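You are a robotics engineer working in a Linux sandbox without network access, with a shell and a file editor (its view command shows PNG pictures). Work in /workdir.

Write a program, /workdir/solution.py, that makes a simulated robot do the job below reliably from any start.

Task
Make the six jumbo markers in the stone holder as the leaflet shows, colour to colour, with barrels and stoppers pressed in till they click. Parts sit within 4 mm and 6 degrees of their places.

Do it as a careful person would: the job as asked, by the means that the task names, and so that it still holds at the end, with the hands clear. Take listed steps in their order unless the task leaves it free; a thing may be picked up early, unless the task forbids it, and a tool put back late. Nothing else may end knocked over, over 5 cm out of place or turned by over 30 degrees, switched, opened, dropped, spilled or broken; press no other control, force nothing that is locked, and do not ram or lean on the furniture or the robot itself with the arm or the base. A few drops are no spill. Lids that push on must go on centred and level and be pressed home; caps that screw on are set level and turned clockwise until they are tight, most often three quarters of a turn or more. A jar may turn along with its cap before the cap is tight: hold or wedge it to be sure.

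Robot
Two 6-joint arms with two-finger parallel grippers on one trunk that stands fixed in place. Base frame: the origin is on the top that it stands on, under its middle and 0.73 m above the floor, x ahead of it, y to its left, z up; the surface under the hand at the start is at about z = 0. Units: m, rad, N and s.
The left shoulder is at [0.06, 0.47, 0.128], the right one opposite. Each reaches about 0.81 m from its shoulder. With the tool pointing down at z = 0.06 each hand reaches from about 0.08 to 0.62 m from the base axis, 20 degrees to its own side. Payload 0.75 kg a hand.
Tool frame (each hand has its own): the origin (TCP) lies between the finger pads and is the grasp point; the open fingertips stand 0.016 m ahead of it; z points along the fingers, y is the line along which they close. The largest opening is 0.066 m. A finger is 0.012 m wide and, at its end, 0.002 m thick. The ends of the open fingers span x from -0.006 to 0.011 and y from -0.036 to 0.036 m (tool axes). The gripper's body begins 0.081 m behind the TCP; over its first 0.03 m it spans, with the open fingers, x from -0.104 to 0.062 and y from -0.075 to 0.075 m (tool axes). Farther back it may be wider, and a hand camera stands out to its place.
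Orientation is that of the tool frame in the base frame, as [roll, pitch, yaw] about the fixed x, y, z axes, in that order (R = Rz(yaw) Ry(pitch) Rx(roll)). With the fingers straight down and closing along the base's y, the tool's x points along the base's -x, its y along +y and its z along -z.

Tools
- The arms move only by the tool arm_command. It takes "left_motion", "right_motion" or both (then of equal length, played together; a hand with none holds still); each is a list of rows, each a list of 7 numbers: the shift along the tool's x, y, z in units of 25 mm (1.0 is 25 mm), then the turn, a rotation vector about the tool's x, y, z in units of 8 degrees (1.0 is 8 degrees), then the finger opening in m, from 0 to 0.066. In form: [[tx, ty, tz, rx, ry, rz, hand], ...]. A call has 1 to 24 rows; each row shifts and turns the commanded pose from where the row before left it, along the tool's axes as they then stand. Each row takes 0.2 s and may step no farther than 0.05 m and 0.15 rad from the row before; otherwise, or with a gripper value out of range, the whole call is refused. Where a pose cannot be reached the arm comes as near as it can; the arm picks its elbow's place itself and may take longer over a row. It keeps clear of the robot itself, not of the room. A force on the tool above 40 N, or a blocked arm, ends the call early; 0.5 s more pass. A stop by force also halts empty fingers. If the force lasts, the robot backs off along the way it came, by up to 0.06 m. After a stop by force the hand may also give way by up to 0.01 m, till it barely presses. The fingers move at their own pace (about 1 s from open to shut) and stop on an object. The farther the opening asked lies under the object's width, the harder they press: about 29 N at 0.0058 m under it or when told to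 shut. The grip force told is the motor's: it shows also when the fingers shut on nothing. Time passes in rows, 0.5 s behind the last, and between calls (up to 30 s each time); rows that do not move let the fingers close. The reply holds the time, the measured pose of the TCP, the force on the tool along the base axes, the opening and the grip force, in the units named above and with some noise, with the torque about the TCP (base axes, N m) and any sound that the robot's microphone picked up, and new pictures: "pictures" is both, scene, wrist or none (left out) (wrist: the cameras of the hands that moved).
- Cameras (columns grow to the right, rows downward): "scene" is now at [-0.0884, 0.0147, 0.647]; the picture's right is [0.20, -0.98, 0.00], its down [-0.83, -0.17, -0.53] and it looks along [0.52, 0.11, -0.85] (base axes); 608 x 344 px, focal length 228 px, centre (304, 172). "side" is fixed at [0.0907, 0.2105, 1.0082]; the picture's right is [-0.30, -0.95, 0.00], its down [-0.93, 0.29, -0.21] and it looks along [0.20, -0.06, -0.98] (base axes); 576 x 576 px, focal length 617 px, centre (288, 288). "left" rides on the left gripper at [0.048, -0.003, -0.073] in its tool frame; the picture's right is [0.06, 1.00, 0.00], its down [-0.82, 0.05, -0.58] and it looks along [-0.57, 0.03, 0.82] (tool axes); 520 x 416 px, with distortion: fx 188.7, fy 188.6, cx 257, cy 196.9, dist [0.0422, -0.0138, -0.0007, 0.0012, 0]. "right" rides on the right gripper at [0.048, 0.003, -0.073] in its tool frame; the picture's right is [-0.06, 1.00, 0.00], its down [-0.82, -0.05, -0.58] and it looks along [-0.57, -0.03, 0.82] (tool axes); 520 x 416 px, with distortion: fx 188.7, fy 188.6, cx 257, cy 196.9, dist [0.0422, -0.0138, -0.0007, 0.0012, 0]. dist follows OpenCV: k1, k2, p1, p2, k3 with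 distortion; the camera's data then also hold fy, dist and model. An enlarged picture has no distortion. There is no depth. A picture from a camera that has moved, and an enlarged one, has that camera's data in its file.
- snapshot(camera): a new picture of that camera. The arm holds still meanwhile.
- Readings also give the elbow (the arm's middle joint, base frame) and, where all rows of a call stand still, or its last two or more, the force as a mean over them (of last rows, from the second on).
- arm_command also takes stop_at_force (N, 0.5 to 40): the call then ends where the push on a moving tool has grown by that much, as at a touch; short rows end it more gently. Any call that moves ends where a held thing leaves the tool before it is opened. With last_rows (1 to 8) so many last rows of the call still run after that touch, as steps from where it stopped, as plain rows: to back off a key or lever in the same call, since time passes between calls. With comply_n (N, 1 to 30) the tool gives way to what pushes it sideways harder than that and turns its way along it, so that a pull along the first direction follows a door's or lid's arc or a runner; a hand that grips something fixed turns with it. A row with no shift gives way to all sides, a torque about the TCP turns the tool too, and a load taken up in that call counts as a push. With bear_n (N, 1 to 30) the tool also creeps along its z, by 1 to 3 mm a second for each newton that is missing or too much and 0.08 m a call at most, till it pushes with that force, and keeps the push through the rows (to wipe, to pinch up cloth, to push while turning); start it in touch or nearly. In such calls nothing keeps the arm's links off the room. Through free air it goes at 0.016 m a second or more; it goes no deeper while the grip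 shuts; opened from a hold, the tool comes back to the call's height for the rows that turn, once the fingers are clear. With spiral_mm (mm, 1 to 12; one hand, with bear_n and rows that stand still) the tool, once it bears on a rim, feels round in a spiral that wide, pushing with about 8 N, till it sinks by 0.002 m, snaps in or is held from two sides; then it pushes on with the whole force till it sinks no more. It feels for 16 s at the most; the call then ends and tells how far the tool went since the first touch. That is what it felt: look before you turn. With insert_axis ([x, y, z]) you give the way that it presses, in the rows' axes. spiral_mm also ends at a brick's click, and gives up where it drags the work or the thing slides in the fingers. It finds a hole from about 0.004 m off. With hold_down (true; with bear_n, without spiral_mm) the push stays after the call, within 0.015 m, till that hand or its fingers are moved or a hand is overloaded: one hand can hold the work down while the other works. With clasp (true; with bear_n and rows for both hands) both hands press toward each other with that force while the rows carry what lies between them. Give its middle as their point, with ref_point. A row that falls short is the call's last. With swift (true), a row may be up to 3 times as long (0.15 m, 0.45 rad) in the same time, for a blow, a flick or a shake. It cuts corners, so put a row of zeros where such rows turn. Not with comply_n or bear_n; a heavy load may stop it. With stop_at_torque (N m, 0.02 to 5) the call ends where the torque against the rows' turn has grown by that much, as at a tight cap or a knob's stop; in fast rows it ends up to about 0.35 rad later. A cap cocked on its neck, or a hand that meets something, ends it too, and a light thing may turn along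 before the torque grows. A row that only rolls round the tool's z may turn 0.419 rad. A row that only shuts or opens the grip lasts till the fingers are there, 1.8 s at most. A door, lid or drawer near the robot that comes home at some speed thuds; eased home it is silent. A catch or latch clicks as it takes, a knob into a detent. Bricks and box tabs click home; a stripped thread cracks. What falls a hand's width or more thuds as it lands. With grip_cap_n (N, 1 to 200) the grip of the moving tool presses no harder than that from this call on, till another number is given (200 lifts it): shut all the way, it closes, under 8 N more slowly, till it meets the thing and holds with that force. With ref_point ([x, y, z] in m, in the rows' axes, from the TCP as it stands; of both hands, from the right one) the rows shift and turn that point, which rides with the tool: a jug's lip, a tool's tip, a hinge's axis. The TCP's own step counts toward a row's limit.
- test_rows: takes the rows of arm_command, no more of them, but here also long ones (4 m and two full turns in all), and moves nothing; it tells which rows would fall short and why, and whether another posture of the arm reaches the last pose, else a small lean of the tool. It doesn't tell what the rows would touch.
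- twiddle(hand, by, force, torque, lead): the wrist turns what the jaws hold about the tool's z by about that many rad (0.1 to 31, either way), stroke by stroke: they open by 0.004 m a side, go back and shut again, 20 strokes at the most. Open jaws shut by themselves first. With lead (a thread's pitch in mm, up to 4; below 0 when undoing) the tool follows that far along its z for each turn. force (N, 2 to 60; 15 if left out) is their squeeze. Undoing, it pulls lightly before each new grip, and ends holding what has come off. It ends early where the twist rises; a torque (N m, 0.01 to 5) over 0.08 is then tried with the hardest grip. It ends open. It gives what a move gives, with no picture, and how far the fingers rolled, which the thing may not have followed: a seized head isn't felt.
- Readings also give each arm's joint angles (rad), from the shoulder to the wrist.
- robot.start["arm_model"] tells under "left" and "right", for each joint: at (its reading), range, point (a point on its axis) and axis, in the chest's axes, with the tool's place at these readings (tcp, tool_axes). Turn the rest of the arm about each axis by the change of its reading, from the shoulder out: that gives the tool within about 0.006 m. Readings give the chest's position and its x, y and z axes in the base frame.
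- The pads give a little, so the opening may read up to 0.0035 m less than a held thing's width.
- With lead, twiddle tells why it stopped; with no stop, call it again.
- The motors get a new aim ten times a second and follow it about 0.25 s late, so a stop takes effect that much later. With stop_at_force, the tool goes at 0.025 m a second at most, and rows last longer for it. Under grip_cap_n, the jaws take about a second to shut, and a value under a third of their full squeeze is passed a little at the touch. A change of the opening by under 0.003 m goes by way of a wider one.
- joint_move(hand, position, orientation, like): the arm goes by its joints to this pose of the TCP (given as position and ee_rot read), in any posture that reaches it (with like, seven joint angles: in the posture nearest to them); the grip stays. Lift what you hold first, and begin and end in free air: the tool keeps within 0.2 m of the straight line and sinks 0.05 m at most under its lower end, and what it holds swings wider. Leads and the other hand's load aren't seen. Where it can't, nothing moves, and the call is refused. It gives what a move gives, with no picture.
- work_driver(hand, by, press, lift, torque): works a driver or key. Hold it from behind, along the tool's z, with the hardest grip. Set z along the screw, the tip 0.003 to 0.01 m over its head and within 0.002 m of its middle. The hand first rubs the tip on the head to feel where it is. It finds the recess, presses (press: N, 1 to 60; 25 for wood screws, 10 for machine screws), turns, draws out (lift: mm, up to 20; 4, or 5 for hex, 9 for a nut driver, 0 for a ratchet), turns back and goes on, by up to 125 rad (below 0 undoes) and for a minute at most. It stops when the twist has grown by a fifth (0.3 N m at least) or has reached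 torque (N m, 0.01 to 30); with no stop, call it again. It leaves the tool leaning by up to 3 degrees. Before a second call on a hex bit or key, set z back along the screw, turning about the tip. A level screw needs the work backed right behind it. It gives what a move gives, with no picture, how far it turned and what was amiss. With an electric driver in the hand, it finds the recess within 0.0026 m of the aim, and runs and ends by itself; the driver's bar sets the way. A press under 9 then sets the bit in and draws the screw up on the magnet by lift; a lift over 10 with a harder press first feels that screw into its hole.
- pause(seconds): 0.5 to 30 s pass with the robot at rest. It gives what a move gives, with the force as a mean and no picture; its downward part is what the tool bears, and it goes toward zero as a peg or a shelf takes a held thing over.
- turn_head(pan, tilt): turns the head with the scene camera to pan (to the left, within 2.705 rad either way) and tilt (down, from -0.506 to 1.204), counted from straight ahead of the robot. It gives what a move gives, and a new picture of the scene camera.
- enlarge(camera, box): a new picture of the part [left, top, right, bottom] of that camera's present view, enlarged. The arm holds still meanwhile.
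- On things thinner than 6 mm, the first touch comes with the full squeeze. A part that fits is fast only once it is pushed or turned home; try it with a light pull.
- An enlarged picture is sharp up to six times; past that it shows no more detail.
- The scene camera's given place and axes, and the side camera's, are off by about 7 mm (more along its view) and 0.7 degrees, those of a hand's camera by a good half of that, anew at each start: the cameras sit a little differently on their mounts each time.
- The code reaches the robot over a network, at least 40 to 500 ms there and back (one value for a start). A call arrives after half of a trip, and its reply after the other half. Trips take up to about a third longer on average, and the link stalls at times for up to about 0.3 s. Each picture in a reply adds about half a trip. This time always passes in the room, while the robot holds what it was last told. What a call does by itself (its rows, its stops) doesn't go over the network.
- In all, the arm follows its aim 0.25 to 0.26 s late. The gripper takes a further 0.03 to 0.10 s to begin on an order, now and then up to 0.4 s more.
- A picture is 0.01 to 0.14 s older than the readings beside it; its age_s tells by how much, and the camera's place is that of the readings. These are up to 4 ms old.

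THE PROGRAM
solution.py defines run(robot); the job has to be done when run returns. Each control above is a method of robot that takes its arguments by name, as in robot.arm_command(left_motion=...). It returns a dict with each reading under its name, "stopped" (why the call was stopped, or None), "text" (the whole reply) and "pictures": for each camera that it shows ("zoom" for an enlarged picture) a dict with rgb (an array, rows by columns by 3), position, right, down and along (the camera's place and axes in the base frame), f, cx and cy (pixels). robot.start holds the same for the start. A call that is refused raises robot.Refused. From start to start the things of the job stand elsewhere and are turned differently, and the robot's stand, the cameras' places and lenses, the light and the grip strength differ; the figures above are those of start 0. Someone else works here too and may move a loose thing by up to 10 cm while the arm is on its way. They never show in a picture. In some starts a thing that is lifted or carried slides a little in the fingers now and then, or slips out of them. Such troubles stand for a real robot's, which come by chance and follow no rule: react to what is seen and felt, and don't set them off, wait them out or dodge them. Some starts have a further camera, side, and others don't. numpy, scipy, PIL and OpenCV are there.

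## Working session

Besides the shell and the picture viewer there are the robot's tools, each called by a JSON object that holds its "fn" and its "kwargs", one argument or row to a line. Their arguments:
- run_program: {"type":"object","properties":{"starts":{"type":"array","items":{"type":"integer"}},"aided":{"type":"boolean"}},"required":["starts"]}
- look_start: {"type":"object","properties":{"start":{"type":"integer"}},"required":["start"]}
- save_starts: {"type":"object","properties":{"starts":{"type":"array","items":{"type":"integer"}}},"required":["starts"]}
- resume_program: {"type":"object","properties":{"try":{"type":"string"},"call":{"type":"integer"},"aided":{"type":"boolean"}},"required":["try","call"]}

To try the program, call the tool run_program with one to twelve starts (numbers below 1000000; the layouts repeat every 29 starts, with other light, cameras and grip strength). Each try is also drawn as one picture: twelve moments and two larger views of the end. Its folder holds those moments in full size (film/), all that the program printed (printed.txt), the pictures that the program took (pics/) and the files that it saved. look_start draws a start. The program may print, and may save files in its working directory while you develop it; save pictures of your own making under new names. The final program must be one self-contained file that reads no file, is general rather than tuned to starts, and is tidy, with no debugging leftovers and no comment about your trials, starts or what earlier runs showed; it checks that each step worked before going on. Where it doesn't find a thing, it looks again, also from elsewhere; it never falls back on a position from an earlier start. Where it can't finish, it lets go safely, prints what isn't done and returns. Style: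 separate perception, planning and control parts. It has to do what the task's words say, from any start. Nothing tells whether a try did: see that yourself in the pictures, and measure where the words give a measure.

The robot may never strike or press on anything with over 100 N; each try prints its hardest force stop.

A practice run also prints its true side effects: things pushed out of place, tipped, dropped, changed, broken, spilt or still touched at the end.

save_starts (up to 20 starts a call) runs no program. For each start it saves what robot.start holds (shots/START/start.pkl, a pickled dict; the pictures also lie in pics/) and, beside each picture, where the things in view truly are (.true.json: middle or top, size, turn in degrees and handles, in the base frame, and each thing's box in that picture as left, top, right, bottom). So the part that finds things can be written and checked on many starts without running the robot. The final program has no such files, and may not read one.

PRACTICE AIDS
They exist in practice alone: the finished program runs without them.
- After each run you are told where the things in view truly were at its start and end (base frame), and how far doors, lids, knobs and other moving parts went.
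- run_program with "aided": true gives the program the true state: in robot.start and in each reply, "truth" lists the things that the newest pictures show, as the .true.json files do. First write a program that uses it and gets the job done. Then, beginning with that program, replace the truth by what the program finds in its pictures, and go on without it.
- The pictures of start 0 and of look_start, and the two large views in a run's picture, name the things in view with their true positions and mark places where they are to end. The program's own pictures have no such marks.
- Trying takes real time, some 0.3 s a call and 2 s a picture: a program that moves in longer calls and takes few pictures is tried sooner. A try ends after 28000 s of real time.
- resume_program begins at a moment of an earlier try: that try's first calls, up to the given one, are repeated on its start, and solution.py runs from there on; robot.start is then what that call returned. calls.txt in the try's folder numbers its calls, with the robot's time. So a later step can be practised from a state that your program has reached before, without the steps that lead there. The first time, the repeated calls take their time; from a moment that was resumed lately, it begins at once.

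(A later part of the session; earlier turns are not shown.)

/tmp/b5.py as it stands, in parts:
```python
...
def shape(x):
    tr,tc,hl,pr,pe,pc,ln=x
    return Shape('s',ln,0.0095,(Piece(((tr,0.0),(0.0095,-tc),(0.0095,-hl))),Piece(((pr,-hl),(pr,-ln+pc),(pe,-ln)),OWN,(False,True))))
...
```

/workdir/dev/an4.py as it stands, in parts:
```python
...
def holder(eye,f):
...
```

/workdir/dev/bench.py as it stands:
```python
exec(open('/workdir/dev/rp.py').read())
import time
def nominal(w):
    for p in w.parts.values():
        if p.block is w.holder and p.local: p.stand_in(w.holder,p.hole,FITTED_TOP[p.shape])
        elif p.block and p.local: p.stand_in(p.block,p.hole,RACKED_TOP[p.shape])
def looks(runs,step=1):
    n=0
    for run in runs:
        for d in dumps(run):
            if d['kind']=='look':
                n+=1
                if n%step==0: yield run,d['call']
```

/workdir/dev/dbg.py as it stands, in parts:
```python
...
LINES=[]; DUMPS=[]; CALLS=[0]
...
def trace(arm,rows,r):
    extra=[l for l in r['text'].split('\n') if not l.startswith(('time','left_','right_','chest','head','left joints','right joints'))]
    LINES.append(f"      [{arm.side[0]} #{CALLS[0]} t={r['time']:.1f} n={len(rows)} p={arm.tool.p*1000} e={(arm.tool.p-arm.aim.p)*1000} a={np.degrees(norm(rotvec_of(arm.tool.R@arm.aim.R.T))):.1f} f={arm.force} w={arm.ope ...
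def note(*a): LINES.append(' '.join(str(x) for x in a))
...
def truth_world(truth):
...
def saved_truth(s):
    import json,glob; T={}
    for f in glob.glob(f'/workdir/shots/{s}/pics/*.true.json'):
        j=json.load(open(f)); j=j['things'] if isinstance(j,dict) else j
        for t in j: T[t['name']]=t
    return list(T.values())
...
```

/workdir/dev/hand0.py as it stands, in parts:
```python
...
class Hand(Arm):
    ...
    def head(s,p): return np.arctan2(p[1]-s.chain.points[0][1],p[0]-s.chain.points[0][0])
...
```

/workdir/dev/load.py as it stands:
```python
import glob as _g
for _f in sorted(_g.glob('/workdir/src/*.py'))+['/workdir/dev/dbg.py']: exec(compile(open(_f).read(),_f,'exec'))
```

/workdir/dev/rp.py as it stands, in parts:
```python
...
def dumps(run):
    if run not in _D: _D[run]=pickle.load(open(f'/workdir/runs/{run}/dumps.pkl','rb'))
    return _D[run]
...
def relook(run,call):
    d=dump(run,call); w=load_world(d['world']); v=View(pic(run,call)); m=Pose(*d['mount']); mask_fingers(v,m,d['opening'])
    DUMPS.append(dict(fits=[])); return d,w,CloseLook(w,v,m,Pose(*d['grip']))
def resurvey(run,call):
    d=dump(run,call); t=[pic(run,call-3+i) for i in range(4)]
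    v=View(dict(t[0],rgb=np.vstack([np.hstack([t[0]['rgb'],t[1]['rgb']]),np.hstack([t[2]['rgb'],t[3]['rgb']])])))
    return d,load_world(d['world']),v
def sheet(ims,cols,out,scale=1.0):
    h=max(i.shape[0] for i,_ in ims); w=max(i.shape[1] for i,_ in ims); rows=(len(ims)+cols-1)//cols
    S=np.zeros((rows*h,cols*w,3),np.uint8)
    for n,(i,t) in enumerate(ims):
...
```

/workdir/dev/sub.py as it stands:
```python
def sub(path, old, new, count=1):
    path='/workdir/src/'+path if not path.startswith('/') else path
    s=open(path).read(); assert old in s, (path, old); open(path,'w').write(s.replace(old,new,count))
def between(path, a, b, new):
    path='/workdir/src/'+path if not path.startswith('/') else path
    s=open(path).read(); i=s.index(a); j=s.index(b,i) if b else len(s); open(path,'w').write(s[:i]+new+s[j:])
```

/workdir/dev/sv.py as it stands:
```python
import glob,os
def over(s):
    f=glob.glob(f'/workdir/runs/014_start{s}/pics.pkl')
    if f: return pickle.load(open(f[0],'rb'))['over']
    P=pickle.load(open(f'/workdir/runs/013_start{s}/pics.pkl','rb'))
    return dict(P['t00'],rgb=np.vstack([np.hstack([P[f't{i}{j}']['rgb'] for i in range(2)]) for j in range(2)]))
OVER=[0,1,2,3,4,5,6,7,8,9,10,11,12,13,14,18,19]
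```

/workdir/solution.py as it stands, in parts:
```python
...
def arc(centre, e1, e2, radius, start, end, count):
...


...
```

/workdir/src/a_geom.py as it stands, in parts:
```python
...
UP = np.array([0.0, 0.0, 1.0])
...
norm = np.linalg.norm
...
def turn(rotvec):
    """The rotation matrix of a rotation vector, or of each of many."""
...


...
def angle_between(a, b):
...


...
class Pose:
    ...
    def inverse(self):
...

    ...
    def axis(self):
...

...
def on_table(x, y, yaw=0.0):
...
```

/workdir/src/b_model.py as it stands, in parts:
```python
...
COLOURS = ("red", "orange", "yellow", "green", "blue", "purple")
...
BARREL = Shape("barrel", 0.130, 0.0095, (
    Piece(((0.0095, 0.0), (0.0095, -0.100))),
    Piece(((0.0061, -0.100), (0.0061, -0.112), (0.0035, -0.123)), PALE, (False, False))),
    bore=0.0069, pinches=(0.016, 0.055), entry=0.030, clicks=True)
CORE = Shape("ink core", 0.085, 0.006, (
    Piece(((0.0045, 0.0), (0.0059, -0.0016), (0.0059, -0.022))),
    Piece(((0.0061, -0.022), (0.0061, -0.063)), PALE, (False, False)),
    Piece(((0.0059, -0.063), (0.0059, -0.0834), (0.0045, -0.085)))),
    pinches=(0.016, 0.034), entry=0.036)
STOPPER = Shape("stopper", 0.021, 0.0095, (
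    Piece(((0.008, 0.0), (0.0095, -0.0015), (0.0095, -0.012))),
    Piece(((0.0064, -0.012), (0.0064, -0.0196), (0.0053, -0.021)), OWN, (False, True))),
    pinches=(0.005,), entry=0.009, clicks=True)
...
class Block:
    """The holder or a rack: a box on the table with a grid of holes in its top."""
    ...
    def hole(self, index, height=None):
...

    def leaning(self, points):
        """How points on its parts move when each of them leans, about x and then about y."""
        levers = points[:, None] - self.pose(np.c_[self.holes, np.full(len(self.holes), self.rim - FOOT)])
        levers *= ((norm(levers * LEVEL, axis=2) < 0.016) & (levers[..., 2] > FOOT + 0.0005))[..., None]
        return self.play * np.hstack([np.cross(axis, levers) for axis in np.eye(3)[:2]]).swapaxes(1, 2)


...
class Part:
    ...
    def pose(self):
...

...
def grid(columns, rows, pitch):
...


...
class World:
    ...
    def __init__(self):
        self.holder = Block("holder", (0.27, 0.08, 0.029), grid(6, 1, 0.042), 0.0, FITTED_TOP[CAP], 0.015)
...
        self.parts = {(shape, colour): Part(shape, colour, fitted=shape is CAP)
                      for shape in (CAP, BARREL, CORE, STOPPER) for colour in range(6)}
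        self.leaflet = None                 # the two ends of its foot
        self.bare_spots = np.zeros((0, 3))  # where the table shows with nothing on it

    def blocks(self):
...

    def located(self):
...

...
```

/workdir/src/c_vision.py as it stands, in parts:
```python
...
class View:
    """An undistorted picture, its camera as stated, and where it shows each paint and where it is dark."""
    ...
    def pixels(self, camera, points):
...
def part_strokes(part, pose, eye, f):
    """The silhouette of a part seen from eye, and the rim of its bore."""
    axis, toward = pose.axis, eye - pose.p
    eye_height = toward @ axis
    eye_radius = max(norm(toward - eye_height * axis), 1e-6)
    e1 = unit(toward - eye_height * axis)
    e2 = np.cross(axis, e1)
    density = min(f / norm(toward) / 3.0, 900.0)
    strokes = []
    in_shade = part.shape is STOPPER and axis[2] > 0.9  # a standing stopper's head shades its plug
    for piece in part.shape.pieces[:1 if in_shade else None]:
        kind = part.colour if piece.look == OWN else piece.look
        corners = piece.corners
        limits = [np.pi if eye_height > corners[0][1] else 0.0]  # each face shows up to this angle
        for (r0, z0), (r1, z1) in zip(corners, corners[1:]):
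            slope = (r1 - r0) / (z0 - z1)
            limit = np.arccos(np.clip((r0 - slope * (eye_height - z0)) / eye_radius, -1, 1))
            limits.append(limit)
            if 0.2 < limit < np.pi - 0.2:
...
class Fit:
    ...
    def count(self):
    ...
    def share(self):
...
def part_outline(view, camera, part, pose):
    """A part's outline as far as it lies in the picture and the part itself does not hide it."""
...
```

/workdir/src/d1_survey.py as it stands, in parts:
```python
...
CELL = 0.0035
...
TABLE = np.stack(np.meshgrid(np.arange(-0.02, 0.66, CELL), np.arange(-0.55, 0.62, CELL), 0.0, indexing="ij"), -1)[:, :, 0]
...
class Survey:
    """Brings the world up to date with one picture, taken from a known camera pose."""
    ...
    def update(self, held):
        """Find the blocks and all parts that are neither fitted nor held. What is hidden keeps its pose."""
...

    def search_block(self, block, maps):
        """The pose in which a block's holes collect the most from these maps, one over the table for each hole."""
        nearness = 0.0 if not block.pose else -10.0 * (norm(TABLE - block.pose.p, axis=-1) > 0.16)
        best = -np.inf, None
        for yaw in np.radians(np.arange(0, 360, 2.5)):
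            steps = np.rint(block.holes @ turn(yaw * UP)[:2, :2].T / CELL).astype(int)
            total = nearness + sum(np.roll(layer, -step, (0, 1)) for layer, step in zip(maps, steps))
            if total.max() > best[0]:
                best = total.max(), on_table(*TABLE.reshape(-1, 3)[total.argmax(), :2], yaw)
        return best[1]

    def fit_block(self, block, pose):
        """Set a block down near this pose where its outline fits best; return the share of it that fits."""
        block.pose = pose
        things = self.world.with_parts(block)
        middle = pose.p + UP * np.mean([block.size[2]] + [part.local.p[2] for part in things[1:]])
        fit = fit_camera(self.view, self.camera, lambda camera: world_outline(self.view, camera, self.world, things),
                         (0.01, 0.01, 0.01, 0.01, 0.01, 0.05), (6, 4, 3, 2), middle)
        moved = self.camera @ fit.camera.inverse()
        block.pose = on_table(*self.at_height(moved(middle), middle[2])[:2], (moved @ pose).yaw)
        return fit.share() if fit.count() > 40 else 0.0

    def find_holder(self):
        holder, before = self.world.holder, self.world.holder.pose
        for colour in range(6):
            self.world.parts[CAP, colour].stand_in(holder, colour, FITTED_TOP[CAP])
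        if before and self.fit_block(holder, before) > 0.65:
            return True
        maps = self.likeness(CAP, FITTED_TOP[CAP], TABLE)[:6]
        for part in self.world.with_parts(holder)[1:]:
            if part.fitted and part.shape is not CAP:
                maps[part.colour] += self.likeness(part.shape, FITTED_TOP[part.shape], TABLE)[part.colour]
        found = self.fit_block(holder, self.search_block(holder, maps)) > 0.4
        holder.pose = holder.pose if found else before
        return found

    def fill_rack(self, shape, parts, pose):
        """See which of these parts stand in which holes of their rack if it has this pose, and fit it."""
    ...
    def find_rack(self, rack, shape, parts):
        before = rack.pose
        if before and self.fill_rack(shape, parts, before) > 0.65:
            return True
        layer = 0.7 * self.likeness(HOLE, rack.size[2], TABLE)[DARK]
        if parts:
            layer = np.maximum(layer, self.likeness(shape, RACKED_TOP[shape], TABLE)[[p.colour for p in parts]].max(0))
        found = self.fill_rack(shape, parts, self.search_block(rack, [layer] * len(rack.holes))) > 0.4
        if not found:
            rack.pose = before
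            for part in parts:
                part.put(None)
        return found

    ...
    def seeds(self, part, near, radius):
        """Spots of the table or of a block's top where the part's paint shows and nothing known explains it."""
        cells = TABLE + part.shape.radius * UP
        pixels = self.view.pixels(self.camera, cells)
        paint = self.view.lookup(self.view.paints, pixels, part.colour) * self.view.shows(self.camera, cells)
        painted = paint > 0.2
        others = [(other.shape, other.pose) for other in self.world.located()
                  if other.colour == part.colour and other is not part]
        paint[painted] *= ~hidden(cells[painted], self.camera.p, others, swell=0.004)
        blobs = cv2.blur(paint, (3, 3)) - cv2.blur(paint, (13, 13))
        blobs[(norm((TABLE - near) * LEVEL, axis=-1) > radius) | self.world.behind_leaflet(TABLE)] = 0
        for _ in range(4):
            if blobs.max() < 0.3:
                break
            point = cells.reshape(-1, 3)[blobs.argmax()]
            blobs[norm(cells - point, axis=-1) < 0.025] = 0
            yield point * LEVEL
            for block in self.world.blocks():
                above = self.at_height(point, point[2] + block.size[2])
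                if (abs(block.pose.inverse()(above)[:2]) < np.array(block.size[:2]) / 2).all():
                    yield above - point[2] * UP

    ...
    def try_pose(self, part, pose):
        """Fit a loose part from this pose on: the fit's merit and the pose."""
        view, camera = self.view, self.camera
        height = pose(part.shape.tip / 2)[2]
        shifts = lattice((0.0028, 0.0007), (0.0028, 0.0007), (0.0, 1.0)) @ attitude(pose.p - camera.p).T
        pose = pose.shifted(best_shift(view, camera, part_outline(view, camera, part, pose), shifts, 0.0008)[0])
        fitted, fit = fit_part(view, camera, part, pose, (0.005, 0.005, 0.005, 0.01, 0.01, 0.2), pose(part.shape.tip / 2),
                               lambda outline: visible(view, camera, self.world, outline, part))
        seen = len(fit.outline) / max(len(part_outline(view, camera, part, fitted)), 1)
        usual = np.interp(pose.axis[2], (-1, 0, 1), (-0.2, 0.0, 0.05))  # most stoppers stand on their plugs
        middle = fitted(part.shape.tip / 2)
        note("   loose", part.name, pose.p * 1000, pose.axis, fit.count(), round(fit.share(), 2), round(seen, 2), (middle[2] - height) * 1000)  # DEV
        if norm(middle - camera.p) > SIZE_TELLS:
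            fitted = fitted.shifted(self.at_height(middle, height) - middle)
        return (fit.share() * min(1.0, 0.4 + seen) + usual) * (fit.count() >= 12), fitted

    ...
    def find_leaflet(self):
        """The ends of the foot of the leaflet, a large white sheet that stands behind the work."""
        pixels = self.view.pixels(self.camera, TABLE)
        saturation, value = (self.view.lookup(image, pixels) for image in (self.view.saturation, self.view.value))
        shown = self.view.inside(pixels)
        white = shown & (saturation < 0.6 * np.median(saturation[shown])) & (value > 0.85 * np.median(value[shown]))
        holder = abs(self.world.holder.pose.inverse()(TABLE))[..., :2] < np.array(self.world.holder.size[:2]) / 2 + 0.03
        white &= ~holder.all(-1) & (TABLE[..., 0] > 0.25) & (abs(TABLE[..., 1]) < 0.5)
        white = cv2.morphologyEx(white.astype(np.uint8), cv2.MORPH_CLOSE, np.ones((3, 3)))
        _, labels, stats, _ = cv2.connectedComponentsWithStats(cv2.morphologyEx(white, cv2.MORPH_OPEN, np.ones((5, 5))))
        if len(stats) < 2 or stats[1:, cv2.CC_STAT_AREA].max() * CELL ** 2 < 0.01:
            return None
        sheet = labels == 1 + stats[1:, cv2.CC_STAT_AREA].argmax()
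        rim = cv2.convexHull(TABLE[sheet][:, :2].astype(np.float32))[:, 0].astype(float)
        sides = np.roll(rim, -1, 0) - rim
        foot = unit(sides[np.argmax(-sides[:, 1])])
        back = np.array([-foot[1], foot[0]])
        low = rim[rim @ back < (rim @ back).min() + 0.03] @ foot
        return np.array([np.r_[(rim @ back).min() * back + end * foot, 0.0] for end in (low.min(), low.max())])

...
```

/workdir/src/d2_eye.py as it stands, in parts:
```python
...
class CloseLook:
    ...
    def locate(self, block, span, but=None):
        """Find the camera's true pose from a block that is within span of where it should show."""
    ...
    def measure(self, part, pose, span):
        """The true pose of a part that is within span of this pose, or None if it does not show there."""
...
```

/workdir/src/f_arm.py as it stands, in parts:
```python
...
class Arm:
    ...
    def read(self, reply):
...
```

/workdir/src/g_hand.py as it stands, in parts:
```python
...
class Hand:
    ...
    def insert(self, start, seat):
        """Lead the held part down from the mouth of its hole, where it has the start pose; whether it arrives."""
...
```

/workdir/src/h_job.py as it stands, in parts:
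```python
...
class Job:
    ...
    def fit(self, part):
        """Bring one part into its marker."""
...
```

```bash
cd /workdir; export OMP_NUM_THREADS=1 OPENBLAS_NUM_THREADS=1; cat > dev/crops.py <<'E'
exec(open('/workdir/dev/rp.py').read()); exec(open('/workdir/dev/sv.py').read())
ims=[]
for a in sys.argv[1:]:
    s,c=map(int,a.split(':')); p=over(s); v=View(p); w=pickle.load(open(f'/tmp/world{s}.pkl','rb')); part=next(x for x in w.parts.values() if x.name==COLOURS[c]+' stopper')
    T={t['name']:t for t in saved_truth(s)}; t=T.get(COLOURS[c]+' end stopper'); off=w.holder.pose.p-truth_world(saved_truth(s)).holder.pose.p
    at=np.array(t['centre'])+off if t else part.pose.p
    K=6; u=v.pixels(v.stated,at).astype(int); x0,y0=max(u[0]-32,0),max(u[1]-32,0)
    im=cv2.resize(np.clip(v.rgb[y0:y0+64,x0:x0+64]*300,0,255).astype(np.uint8),None,fx=K,fy=K,interpolation=cv2.INTER_CUBIC)
    if part.local:
        part.shape=STOPPER
        for q in v.pixels(v.stated,part_outline(v,v.stated,part,part.pose).points): cv2.circle(im,tuple(((q-(x0,y0)+.5)*K).astype(int)),1,(255,255,255),-1)
    ims.append((im,f"{a} true z {t['centre'][2] if t else '?'} {t['size'] if t else ''}"))
sheet(ims,4,'/tmp/see.png',1.0)
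E
python3 dev/crops.py 2:3 3:4 4:0 4:2 5:2 6:4 9:5 10:0 10:3 11:3 12:1 14:0 14:1 14:4 14:5 19:0
```

```text
(no output)
```

View /tmp/see.png

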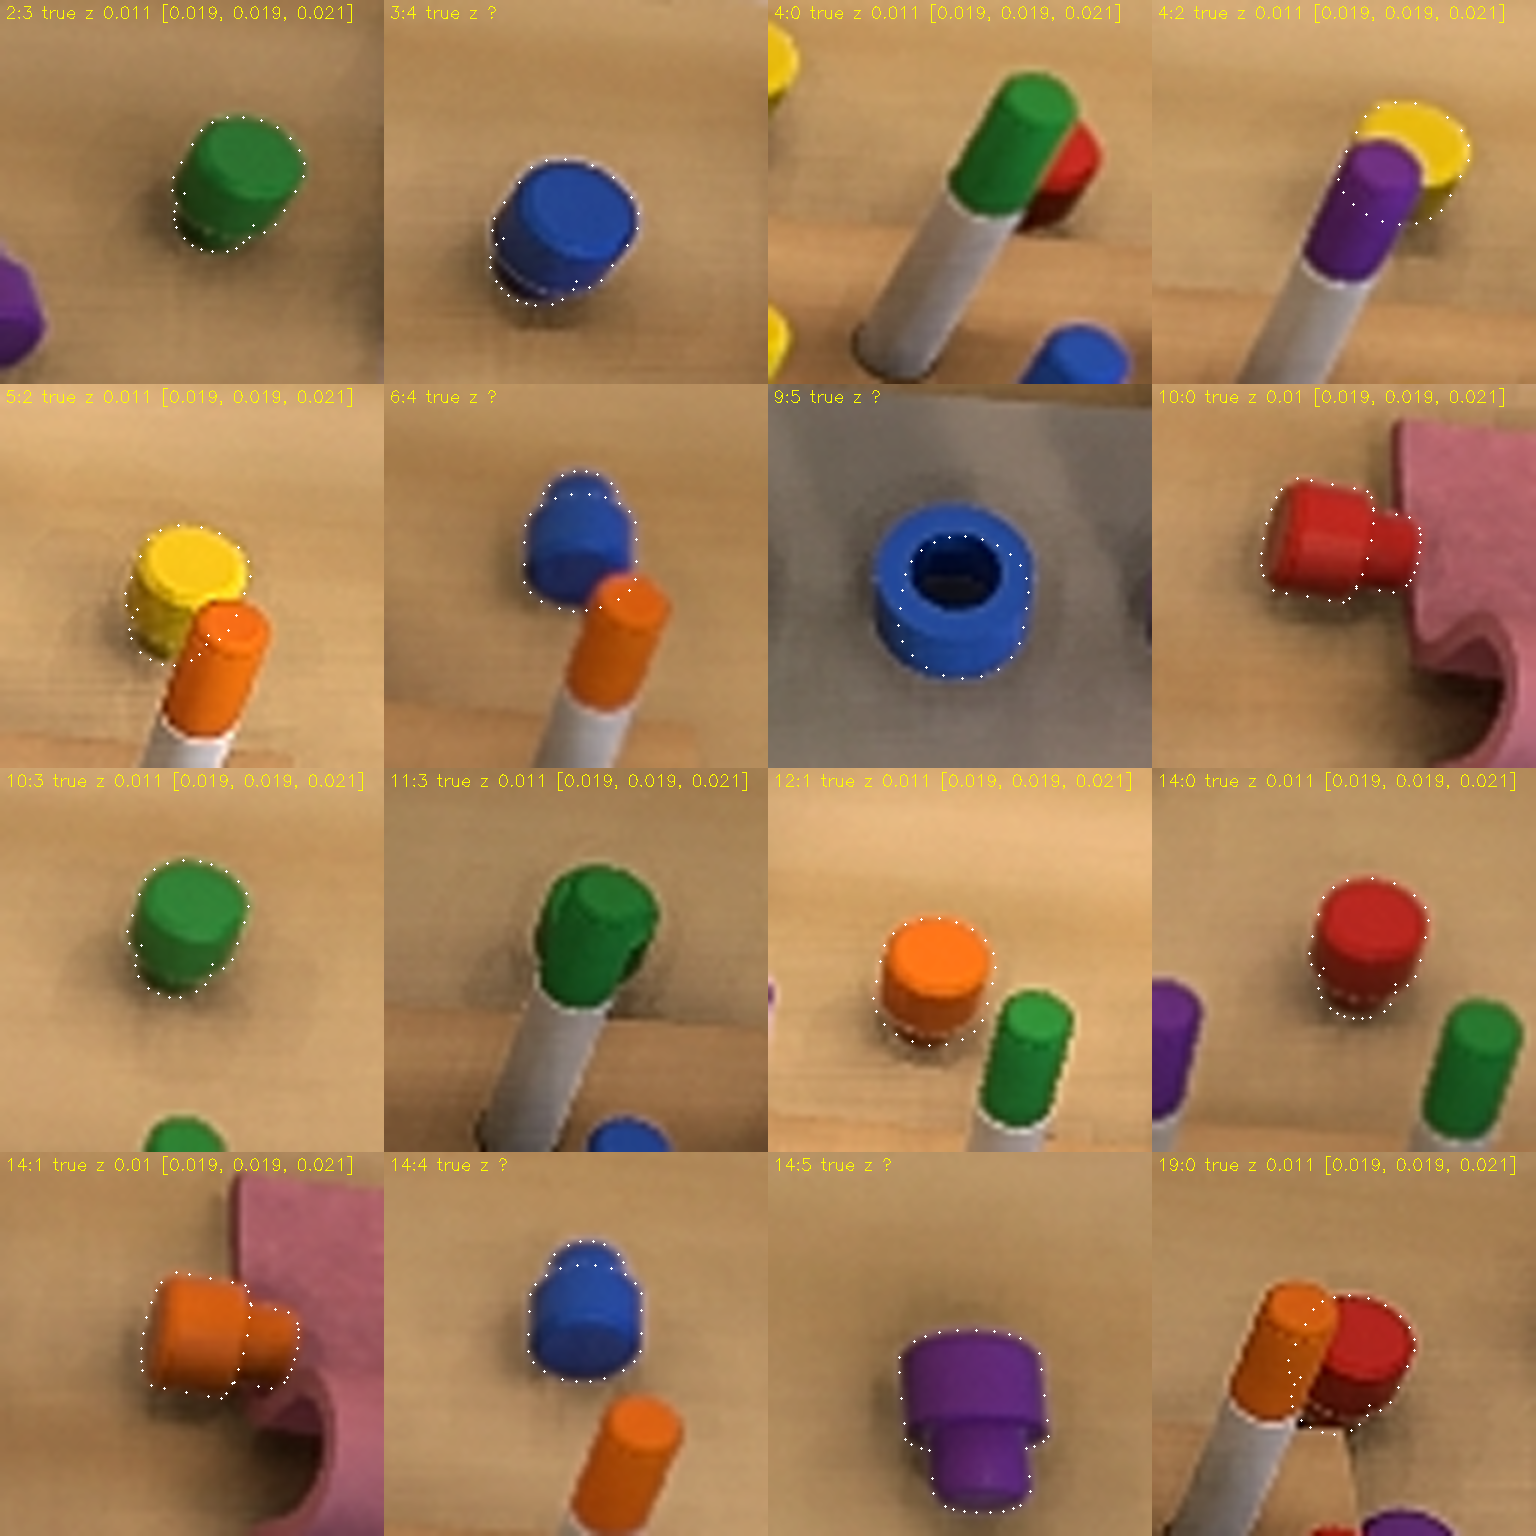

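View /tmp/sv12.png

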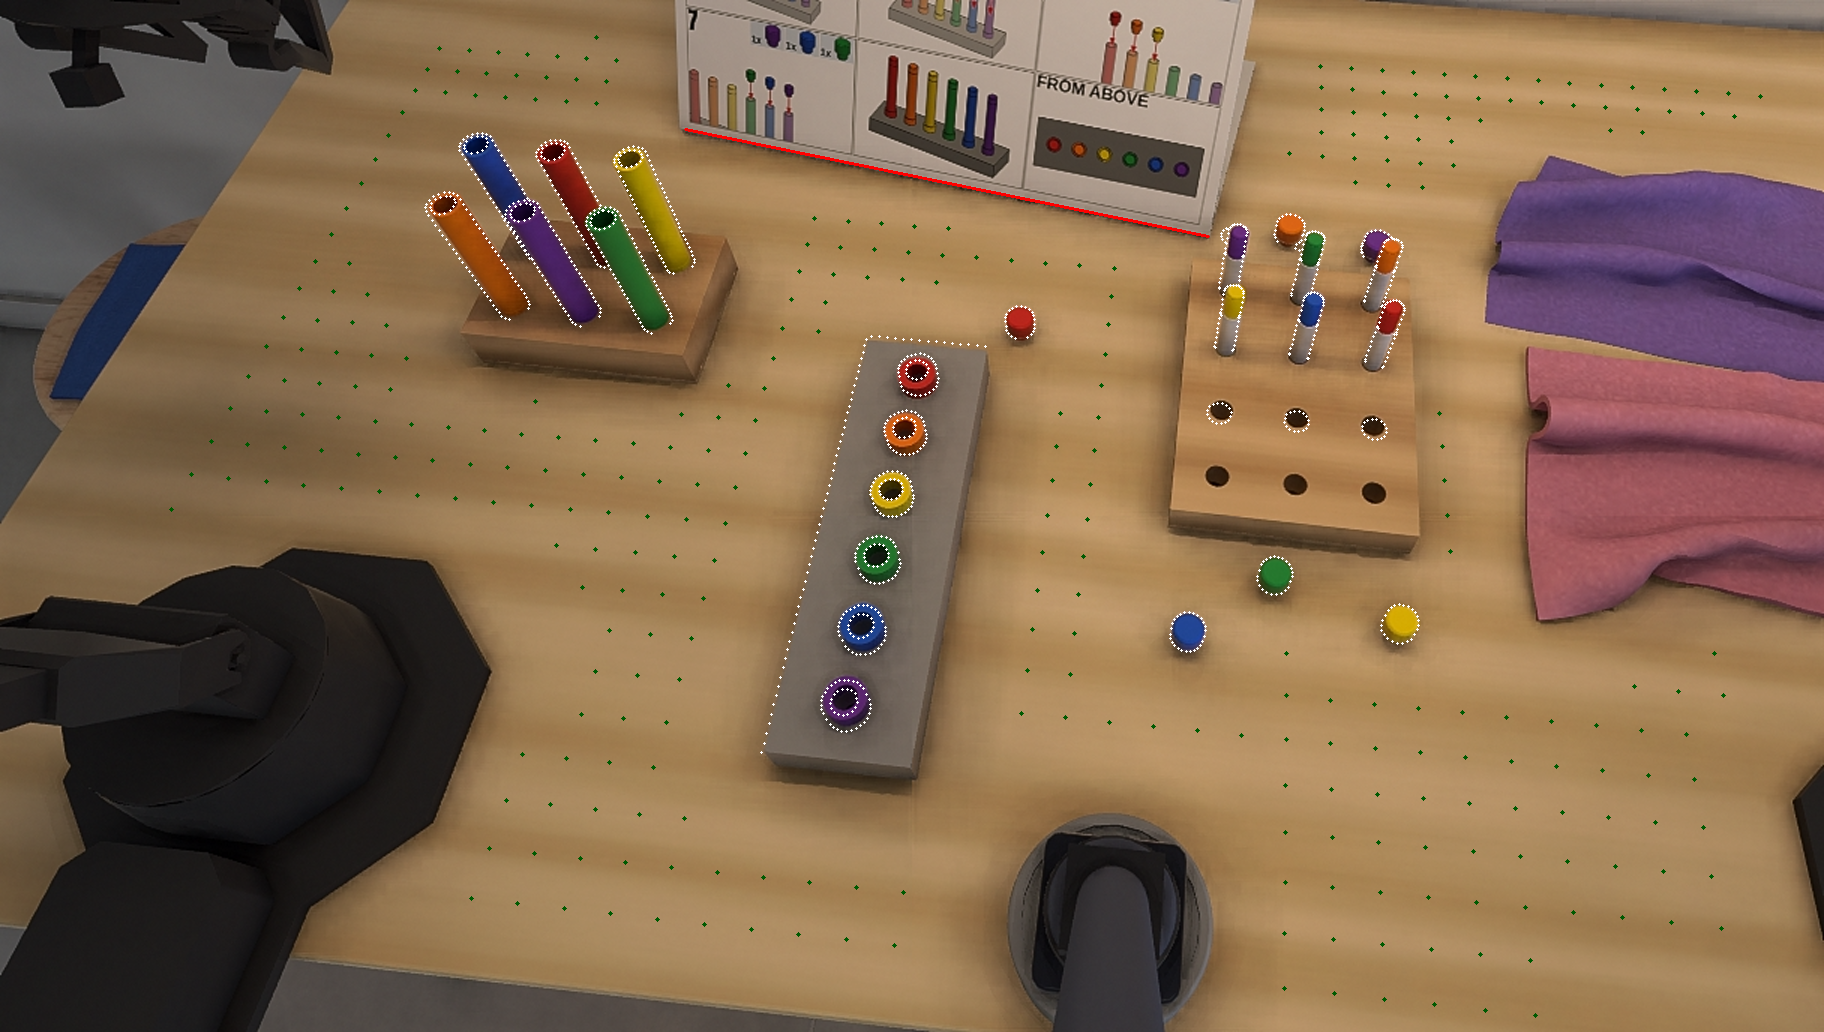

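```bash
cd /workdir; export OMP_NUM_THREADS=1 OPENBLAS_NUM_THREADS=1; python3 - <<'E'
import sys; sys.path.insert(0,'/workdir/dev')
from sub import *
sub('c_vision.py','''    in_shade = part.shape is STOPPER and axis[2] > 0.9  # a standing stopper's head shades its plug
''','''    # Seen from close by, the shaded plug of a standing stopper is lost beside the bright rim of its head.
    in_shade = part.shape is STOPPER and axis[2] > 0.9 and norm(toward) < 0.35
''')
sub('d1_survey.py','(-0.2, 0.0, 0.05))','(-0.2, 0.0, 0.1))')
between('d1_survey.py','    def search_block(','    def fit_block(','''    def search_block(self, block, maps):
        """The three poses in which a block's holes collect the most from these maps, one over the table for each hole."""
        best, yaws = np.full(TABLE.shape[:2], -np.inf), np.zeros(TABLE.shape[:2])
        for yaw in np.radians(np.arange(0, 360, 2.5)):
            steps = np.rint(block.holes @ turn(yaw * UP)[:2, :2].T / CELL).astype(int)
            total = sum(np.roll(layer, -step, (0, 1)) for layer, step in zip(maps, steps))
            yaws, best = np.where(total > best, yaw, yaws), np.maximum(total, best)
        if block.pose:
            best[norm(TABLE - block.pose.p, axis=-1) > 0.16] = -np.inf
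        poses = []
        for _ in range(3):
            cell = np.unravel_index(best.argmax(), best.shape)
            poses.append(on_table(*TABLE[cell][:2], yaws[cell]))
            best[norm(TABLE - TABLE[cell], axis=-1) < 0.015] = -np.inf
        return poses

''')
sub('d1_survey.py','self.search_block(holder, maps))','self.search_block(holder, maps)[0])')
sub('d1_survey.py','''        found = self.fill_rack(shape, parts, self.search_block(rack, [layer] * len(rack.holes))) > 0.4
''','''        pose = max(self.search_block(rack, [layer] * len(rack.holes)), key=lambda pose: self.fill_rack(shape, parts, pose))
        found = self.fill_rack(shape, parts, pose) > 0.4
''')
sub('d1_survey.py','''        return fit.share() if fit.count() > 40 else 0.0''','''        note("  block", block.name, block.pose.p, fit.count(), round(fit.share(), 2), len(things) - 1)  # DEV
        return fit.share() if fit.count() > 40 else 0.0''')
E
(python3 dev/tsurvey.py 0 1 2 3 4 5 6 7 8 > /tmp/o1 &  python3 dev/tsurvey.py 9 10 11 12 13 14 18 19 > /tmp/o2; wait); cat /tmp/o1 /tmp/o2 | sed "s/True/T/g; s/np.T_/T/g; s/'//g" | tr -s ' '; grep block /tmp/sv12.txt /tmp/sv4.txt -h
```

```text
0 [T, T, T] 6.9s 6.5s n 24 H [ 3.53 -5.73] B [ 4.12 -1.2 ] C [ 6.81 -10.17] S [ 5. -9.] [ 3. -8.] [ 3. -8.] [ 6. -7.] ? ? [1.0, 1.1, 1.07, 0.98, 1.04, 1.1]
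1 [T, T, T] 6.0s 11.9s n 24 H [ 4.07 -1.96] B [2.96 0.77] C [ 6.33 -3.99] S [ 5. -4.] [ 3. -2.] [ 6. -2.] [ 7. -4.] ? ? [1.1, 1.1, 0.92, 0.86, 1.1, 1.01]
2 [T, T, T] 6.5s 12.2s n 18 H [0.16 6.61] B [ 8.26 -590.47] C [-0.06 1.06] S [3. 4.] [1. 3.] [2. 5.] [3. 1.] ? LIE? [1.04, 0.89, 1.04, 1.01, 1.07, 0.91]
3 [T, T, T] 6.4s 8.5s n 24 H [ 7.57 -2.22] B [9.48 0.28] C [ 5.5 -4.61] S [ 9. -5.] [10. -7.] [10. -4.] [ 7. -3.] ? ? [0.92, 1.04, 1.07, 1.1, 0.98, 1.04]
4 [T, T, T] 6.6s 12.1s n 17 H [ -7.97 -14.34] B [ -73.23 -530.79] C [ -2.91 -23.6 ] S none [ -5. -19.] [-115. 439.] [ -5. -18.] ? ? [0.6, 1.04, 0.81, 1.04, 1.1, 1.1]
5 [T, T, T] 6.8s 7.5s n 24 H [-16.25 -8.96] B [-18.39 -12.41] C [-17.36 -6.54] S [-20. -8.] [-19. -8.] LIE[-10. -10.] [-17. -6.] ? ? [0.98, 1.07, 0.95, 1.04, 0.94, 1.1]
6 [T, T, T] 6.4s 5.9s n 24 H [-10.13 -9.26] B [-15.72 -18.19] C [-9.83 -1.47] S [-6. -3.] [-12. -2.] [-7. -7.] [-5. 0.] LIE? ? [1.1, 0.74, 1.1, 1.03, 0.86, 1.01]
7 [T, T, T] 6.2s 6.9s n 24 H [ 8.89 -0.65] B [13.94 1.1 ] C [ 9.74 -3.77] S [ 9. -2.] [ 7. -3.] [ 8. -5.] [ 8. -3.] ? ? [1.04, 1.1, 0.92, 1.1, 1.04, 1.04]
8 [T, T, T] 6.3s 7.3s n 24 H [-2.02 -2.63] B [2.25 0.59] C [-4.45 -5.9 ] S [-5. -9.] [-3. -2.] [-7. -5.] [-4. -3.] ? ? [0.96, 1.1, 1.0, 1.1, 1.01, 0.99]
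9 [T, T, T] 6.7s 10.1s n 24 H [18.83 -5.31] B [12.97 -1.24] C [ 22.74 -11.6 ] S [18. -8.] [ 24. -16.] [23. -8.] [23. -5.] ? ? [1.1, 1.01, 0.81, 1.07, 1.04, 0.81]
10 [T, T, T] 6.5s 8.3s n 24 H [10.63 -0.85] B [8.47 1.73] C [15.5 0.09] S LIE[20. 10.] [11. 0.] [11. 0.] [18. 2.] ? ? [0.9, 1.07, 1.03, 0.98, 1.07, 0.98]
11 [T, T, T] 6.2s 13.5s n 18 H [-5.89 -5.67] B [ 3.61 -511.87] C [-1.36 -7.41] S [ 1. -9.] [-7. -5.] [-2. -5.] [-217. 495.] ? ? [0.85, 1.1, 0.98, 0.72, 0.99, 1.0]
12 [T, T, T] 6.4s 6.4s n 24 H [-8.72 1.27] B [-12.22 -4.4 ] C [-11.76 6.84] S [-12. 3.] [-15. 7.] [-8. 8.] [-8. 7.] ? ? [1.01, 0.98, 1.1, 1.1, 1.1, 0.97]
13 [T, T, T] 5.9s 8.2s n 24 H [-2.34 -7.77] B [ -2.55 -10.55] C [-3.25 -6.02] S [-3. -8.] [-3. -5.] [-3. -7.] [-3. -8.] ? ? [1.07, 1.05, 1.07, 1.04, 1.07, 1.1]
14 [T, T, T] 6.8s 5.3s n 24 H [-2.07 0.7 ] B [0.35 3.42] C [ 0.47 -1.51] S [ 1. -2.] LIE[2. 7.] [1. 0.] [-1. -0.] LIE? LIE? [0.98, 0.88, 1.04, 1.1, 0.88, 1.0]
18 [T, T, T] 7.1s 8.1s n 24 H [4.99 8.27] B [ 7.04 17.09] C [5.45 2.13] S [8. 2.] [1. 3.] [1. 4.] [3. 5.] ? ? [0.98, 1.07, 1.07, 1.07, 1.1, 0.89]
19 [T, T, T] 6.6s 6.7s n 24 H [13.15 1.03] B [18.08 3.94] C [9.28 0.77] S [9. 2.] [13. 2.] [12. 1.] [9. 3.] ? ? [1.01, 1.07, 1.1, 1.07, 1.1, 1.01]
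  block holder [0.19 0.15 0.  ] 335 0.97 6
  block barrel rack [0.35 0.37 0.  ] 390 0.91 6
  block barrel rack [0.32 0.35 0.  ] 277 0.72 5
  block barrel rack [0.32 0.4  0.  ] 256 0.8 4
  block barrel rack [0.35 0.37 0.  ] 390 0.91 6
  block core rack [ 0.36 -0.09  0.  ] 266 0.85 6
  block core rack [ 0.32 -0.09  0.  ] 309 0.93 6
  block core rack [ 0.34 -0.11  0.  ] 260 0.78 6
  block core rack [ 0.32 -0.09  0.  ] 309 0.93 6
  block holder [0.2  0.01 0.  ] 354 0.98 6
  block barrel rack [0.35 0.24 0.  ] 430 0.9 6
  block barrel rack [0.33 0.23 0.  ] 246 0.53 6
  block barrel rack [ 0.28 -0.28  0.  ] 96 1.0 0
  block barrel rack [ 0.28 -0.28  0.  ] 96 1.0 0
  block core rack [ 0.33 -0.28  0.  ] 227 0.92 6
  block core rack [ 0.36 -0.31  0.  ] 227 0.77 6
  block core rack [ 0.36 -0.26  0.  ] 227 0.77 6
  block core rack [ 0.33 -0.28  0.  ] 227 0.92 6
```

```bash
cd /workdir; export OMP_NUM_THREADS=1 OPENBLAS_NUM_THREADS=1; python3 - <<'E'
import sys; sys.path.insert(0,'/workdir/dev')
from sub import *
sub('d1_survey.py','''        poses = []
''','''        for other in self.world.blocks():
            if other is not block and other.size[1] > block.size[1]:  # a small rack's holes also match a large one's
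                best[other.covers(TABLE)] = -np.inf
        poses = []
''')
sub('b_model.py','''    def leaning(''','''    def covers(self, points, margin=0.0):
        return (abs(self.pose.inverse()(points)[..., :2]) < np.array(self.size[:2]) / 2 + margin).all(-1)

    def leaning(''')
sub('d1_survey.py','''                if (abs(block.pose.inverse()(above)[:2]) < np.array(block.size[:2]) / 2).all():''','''                if block.covers(above):''')
sub('d1_survey.py','''        holder = abs(self.world.holder.pose.inverse()(TABLE))[..., :2] < np.array(self.world.holder.size[:2]) / 2 + 0.03
        white &= ~holder.all(-1) & (TABLE''','''        white &= ~self.world.holder.covers(TABLE, 0.03) & (TABLE''')
sub('b_model.py','''        self.racks = {BARREL: Block("barrel rack", (0.150, 0.098, 0.036), grid(3, 2, 0.048), 0.0074, 0.036, 0.006),
                      CORE: Block("core rack", (0.150, 0.196, 0.026), grid(3, 4, 0.048), 0.0074, 0.026, 0.015)}''','''        self.racks = {CORE: Block("core rack", (0.150, 0.196, 0.026), grid(3, 4, 0.048), 0.0074, 0.026, 0.015),
                      BARREL: Block("barrel rack", (0.150, 0.098, 0.036), grid(3, 2, 0.048), 0.0074, 0.036, 0.006)}''')
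E
(python3 dev/tsurvey.py 2 4 > /tmp/o1 &  python3 dev/tsurvey.py 11 12 > /tmp/o2; wait); cat /tmp/o1 /tmp/o2 | sed "s/True/T/g; s/np.T_/T/g; s/'//g" | tr -s ' '
cat > /tmp/b8.py <<'E'
exec(open('/workdir/dev/bench.py').read())
for r in map(int,sys.argv[1:]):
    run=f'016_start{r}'
    for d in [d for d in dumps(run) if d['kind']=='survey'][1:5]:
        d,w,v=resurvey(run,d['call']); nominal(w); LINES.clear(); t=time.time()
        Survey(w,v,v.stated).update([w.named[n] for n in d['held']])
        print(run,d['call'],round(time.time()-t,1),[' '.join(l.split(']')[1].split()) for l in LINES if 'block' in l],[(p.name,round(p.pose.axis[2])) for p in w.located() if not p.block and not p.upright],[p.name for p in w.parts.values() if not p.local and not p.fitted],[l.split()[3] for l in LINES if l.startswith('  found')])
E
(python3 /tmp/b8.py 0 1 > /tmp/o1 & python3 /tmp/b8.py 2 3 >/tmp/o2; wait); cat /tmp/o1 /tmp/o2
```

```text
2 [T, T, T] 5.7s 8.8s n 24 H [0.16 6.61] B [ 2.63 12.33] C [-0.12 1.09] S [3. 4.] [1. 3.] [2. 5.] [3. 1.] ? LIE? [1.04, 0.89, 1.04, 1.01, 1.07, 0.91]
4 [T, T, T] 7.4s 10.1s n 24 H [ -7.97 -14.34] B [ -4.59 -11.13] C [ -3.09 -23.52] S LIE[-310. 346.] [ -5. -19.] [ -2. -24.] [ -5. -18.] ? ? [0.68, 1.04, 0.73, 1.04, 1.1, 1.1]
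11 [T, T, T] 5.6s 8.2s n 23 H [-5.89 -5.67] B [-9.24 -2.58] C [-1.53 -7.41] S [ 1. -9.] [-7. -5.] [-2. -5.] none ? ? [0.85, 1.1, 0.98, 0.0, 0.89, 1.0]
12 [T, T, T] 6.6s 6.3s n 24 H [-8.72 1.27] B [-12.22 -4.4 ] C [-11.76 6.84] S [-12. 3.] [-15. 7.] [-8. 8.] [-8. 7.] ? ? [1.01, 0.98, 1.1, 1.1, 1.1, 0.97]
016_start0 287 7.7 ['585 0.93 12', '276 0.81 6', '96 1.0 0'] [] [] ['1.03', '1.1', '1.07', '0.96', '1.04', '1.1']
016_start0 638 5.2 ['534 0.84 12', '155 0.81 0', '96 1.0 0'] [] [] ['1.0', '1.1', '1.07', '1.02', '1.04', '1.1']
016_start0 648 5.3 ['535 0.85 12', '155 0.81 0', '96 1.0 0'] [] [] ['1.0', '1.1', '1.07', '0.95', '1.04', '1.1']
016_start0 929 1.7 ['500 0.84 17', '155 0.81 0', '96 1.0 0'] [] [] ['1.1']
016_start1 279 7.3 ['507 0.93 10', '324 0.95 6', '199 0.96 2'] [('green stopper', 0)] [] ['1.07', '1.07', '0.84', '0.88', '1.1', '0.79']
016_start1 289 7.6 ['506 0.93 10', '323 0.94 6', '200 0.97 2'] [] [] ['1.07', '1.07', '0.92', '0.86', '1.1', '0.81']
016_start1 299 7.3 ['509 0.93 10', '323 0.94 6', '200 0.97 2'] [] [] ['1.07', '1.07', '0.92', '0.86', '1.1', '0.81']
016_start2 293 7.8 ['560 0.91 12', '323 0.94 6', '96 1.0 0'] [('purple stopper', 0)] [] ['1.04', '0.92', '1.07', '0.95', '1.04', '0.88']
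016_start2 580 5.9 ['517 0.84 12', '162 0.84 0', '96 1.0 0'] [('purple stopper', 0)] [] ['1.04', '1.07', '1.07', '0.95', '1.04', '0.88']
016_start2 727 2.8 ['531 0.89 15', '168 0.88 0', '96 1.0 0'] [('purple stopper', 0)] [] ['0.95', '1.04', '0.85']
016_start2 880 0.3 ['492 0.87 18', '168 0.88 0', '96 1.0 0'] [] [] []
016_start3 286 6.4 ['462 0.79 12', '314 0.93 6', '96 1.0 0'] [] [] ['0.98', '1.04', '1.04', '1.1', '1.01', '0.98']
016_start3 566 5.9 ['465 0.79 12', '175 0.91 0', '96 1.0 0'] [] [] ['0.98', '1.04', '1.04', '1.1', '1.01', '0.98']
016_start3 588 8.6 ['467 0.79 12', '175 0.91 0', '96 1.0 0'] [] [] ['0.0', '1.01', '1.04', '1.1', '0.98', '0.98']
016_start3 598 9.1 ['469 0.79 12', '176 0.92 0', '96 1.0 0'] [('red stopper', 0)] [] ['0.92', '1.04', '1.04', '1.1', '0.98', '0.98']
```

```bash
cd /workdir; export OMP_NUM_THREADS=1 OPENBLAS_NUM_THREADS=1; cat > /tmp/b9.py <<'E'
exec(open('/workdir/dev/bench.py').read())
import re
ims=[]
for r in (0,3):
    run=f'016_start{r}'; T=open(f'/workdir/runs/{run}/trace.txt').read().split('\n'); calls=[]
    for i,l in enumerate(T):
        m=re.match(r'  LOOK #(\d+)',l)
        if m: calls.append(int(m[1]))
        m=re.match(r'  SEATED (\w+) (barrel|ink core)',l)
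        if m:
            d,w,L=relook(run,calls[-1]); nominal(w); L.locate(w.holder,.012); b=w.named[m[1]+' barrel']; p=L.measure(b,b.pose,.004) or b.pose
            u=L.view.pixels(L.camera,p.p).astype(int); x0,y0=max(u[0]-45,0),max(u[1]-45,0); K=3
            im=cv2.resize((np.clip(L.view.rgb[y0:y0+90,x0:x0+90],0,1)**.6*255).astype(np.uint8),None,fx=K,fy=K,interpolation=cv2.INTER_CUBIC)
            for q in L.view.pixels(L.camera,arc(p(-.011*UP),p.R[:,0],p.R[:,1],.0052,0,6.28,16)[0]): cv2.circle(im,tuple(((q-(x0,y0)+.5)*K).astype(int)),1,(255,255,255),-1)
            ims.append((im,f'{m[2]} {np.degrees(angle_between(L.camera.p-p.p,UP)):.0f}'))
sheet(ims,6,'/tmp/see.png',1.0)
E
python3 /tmp/b9.py
```

```text
(no output)
```

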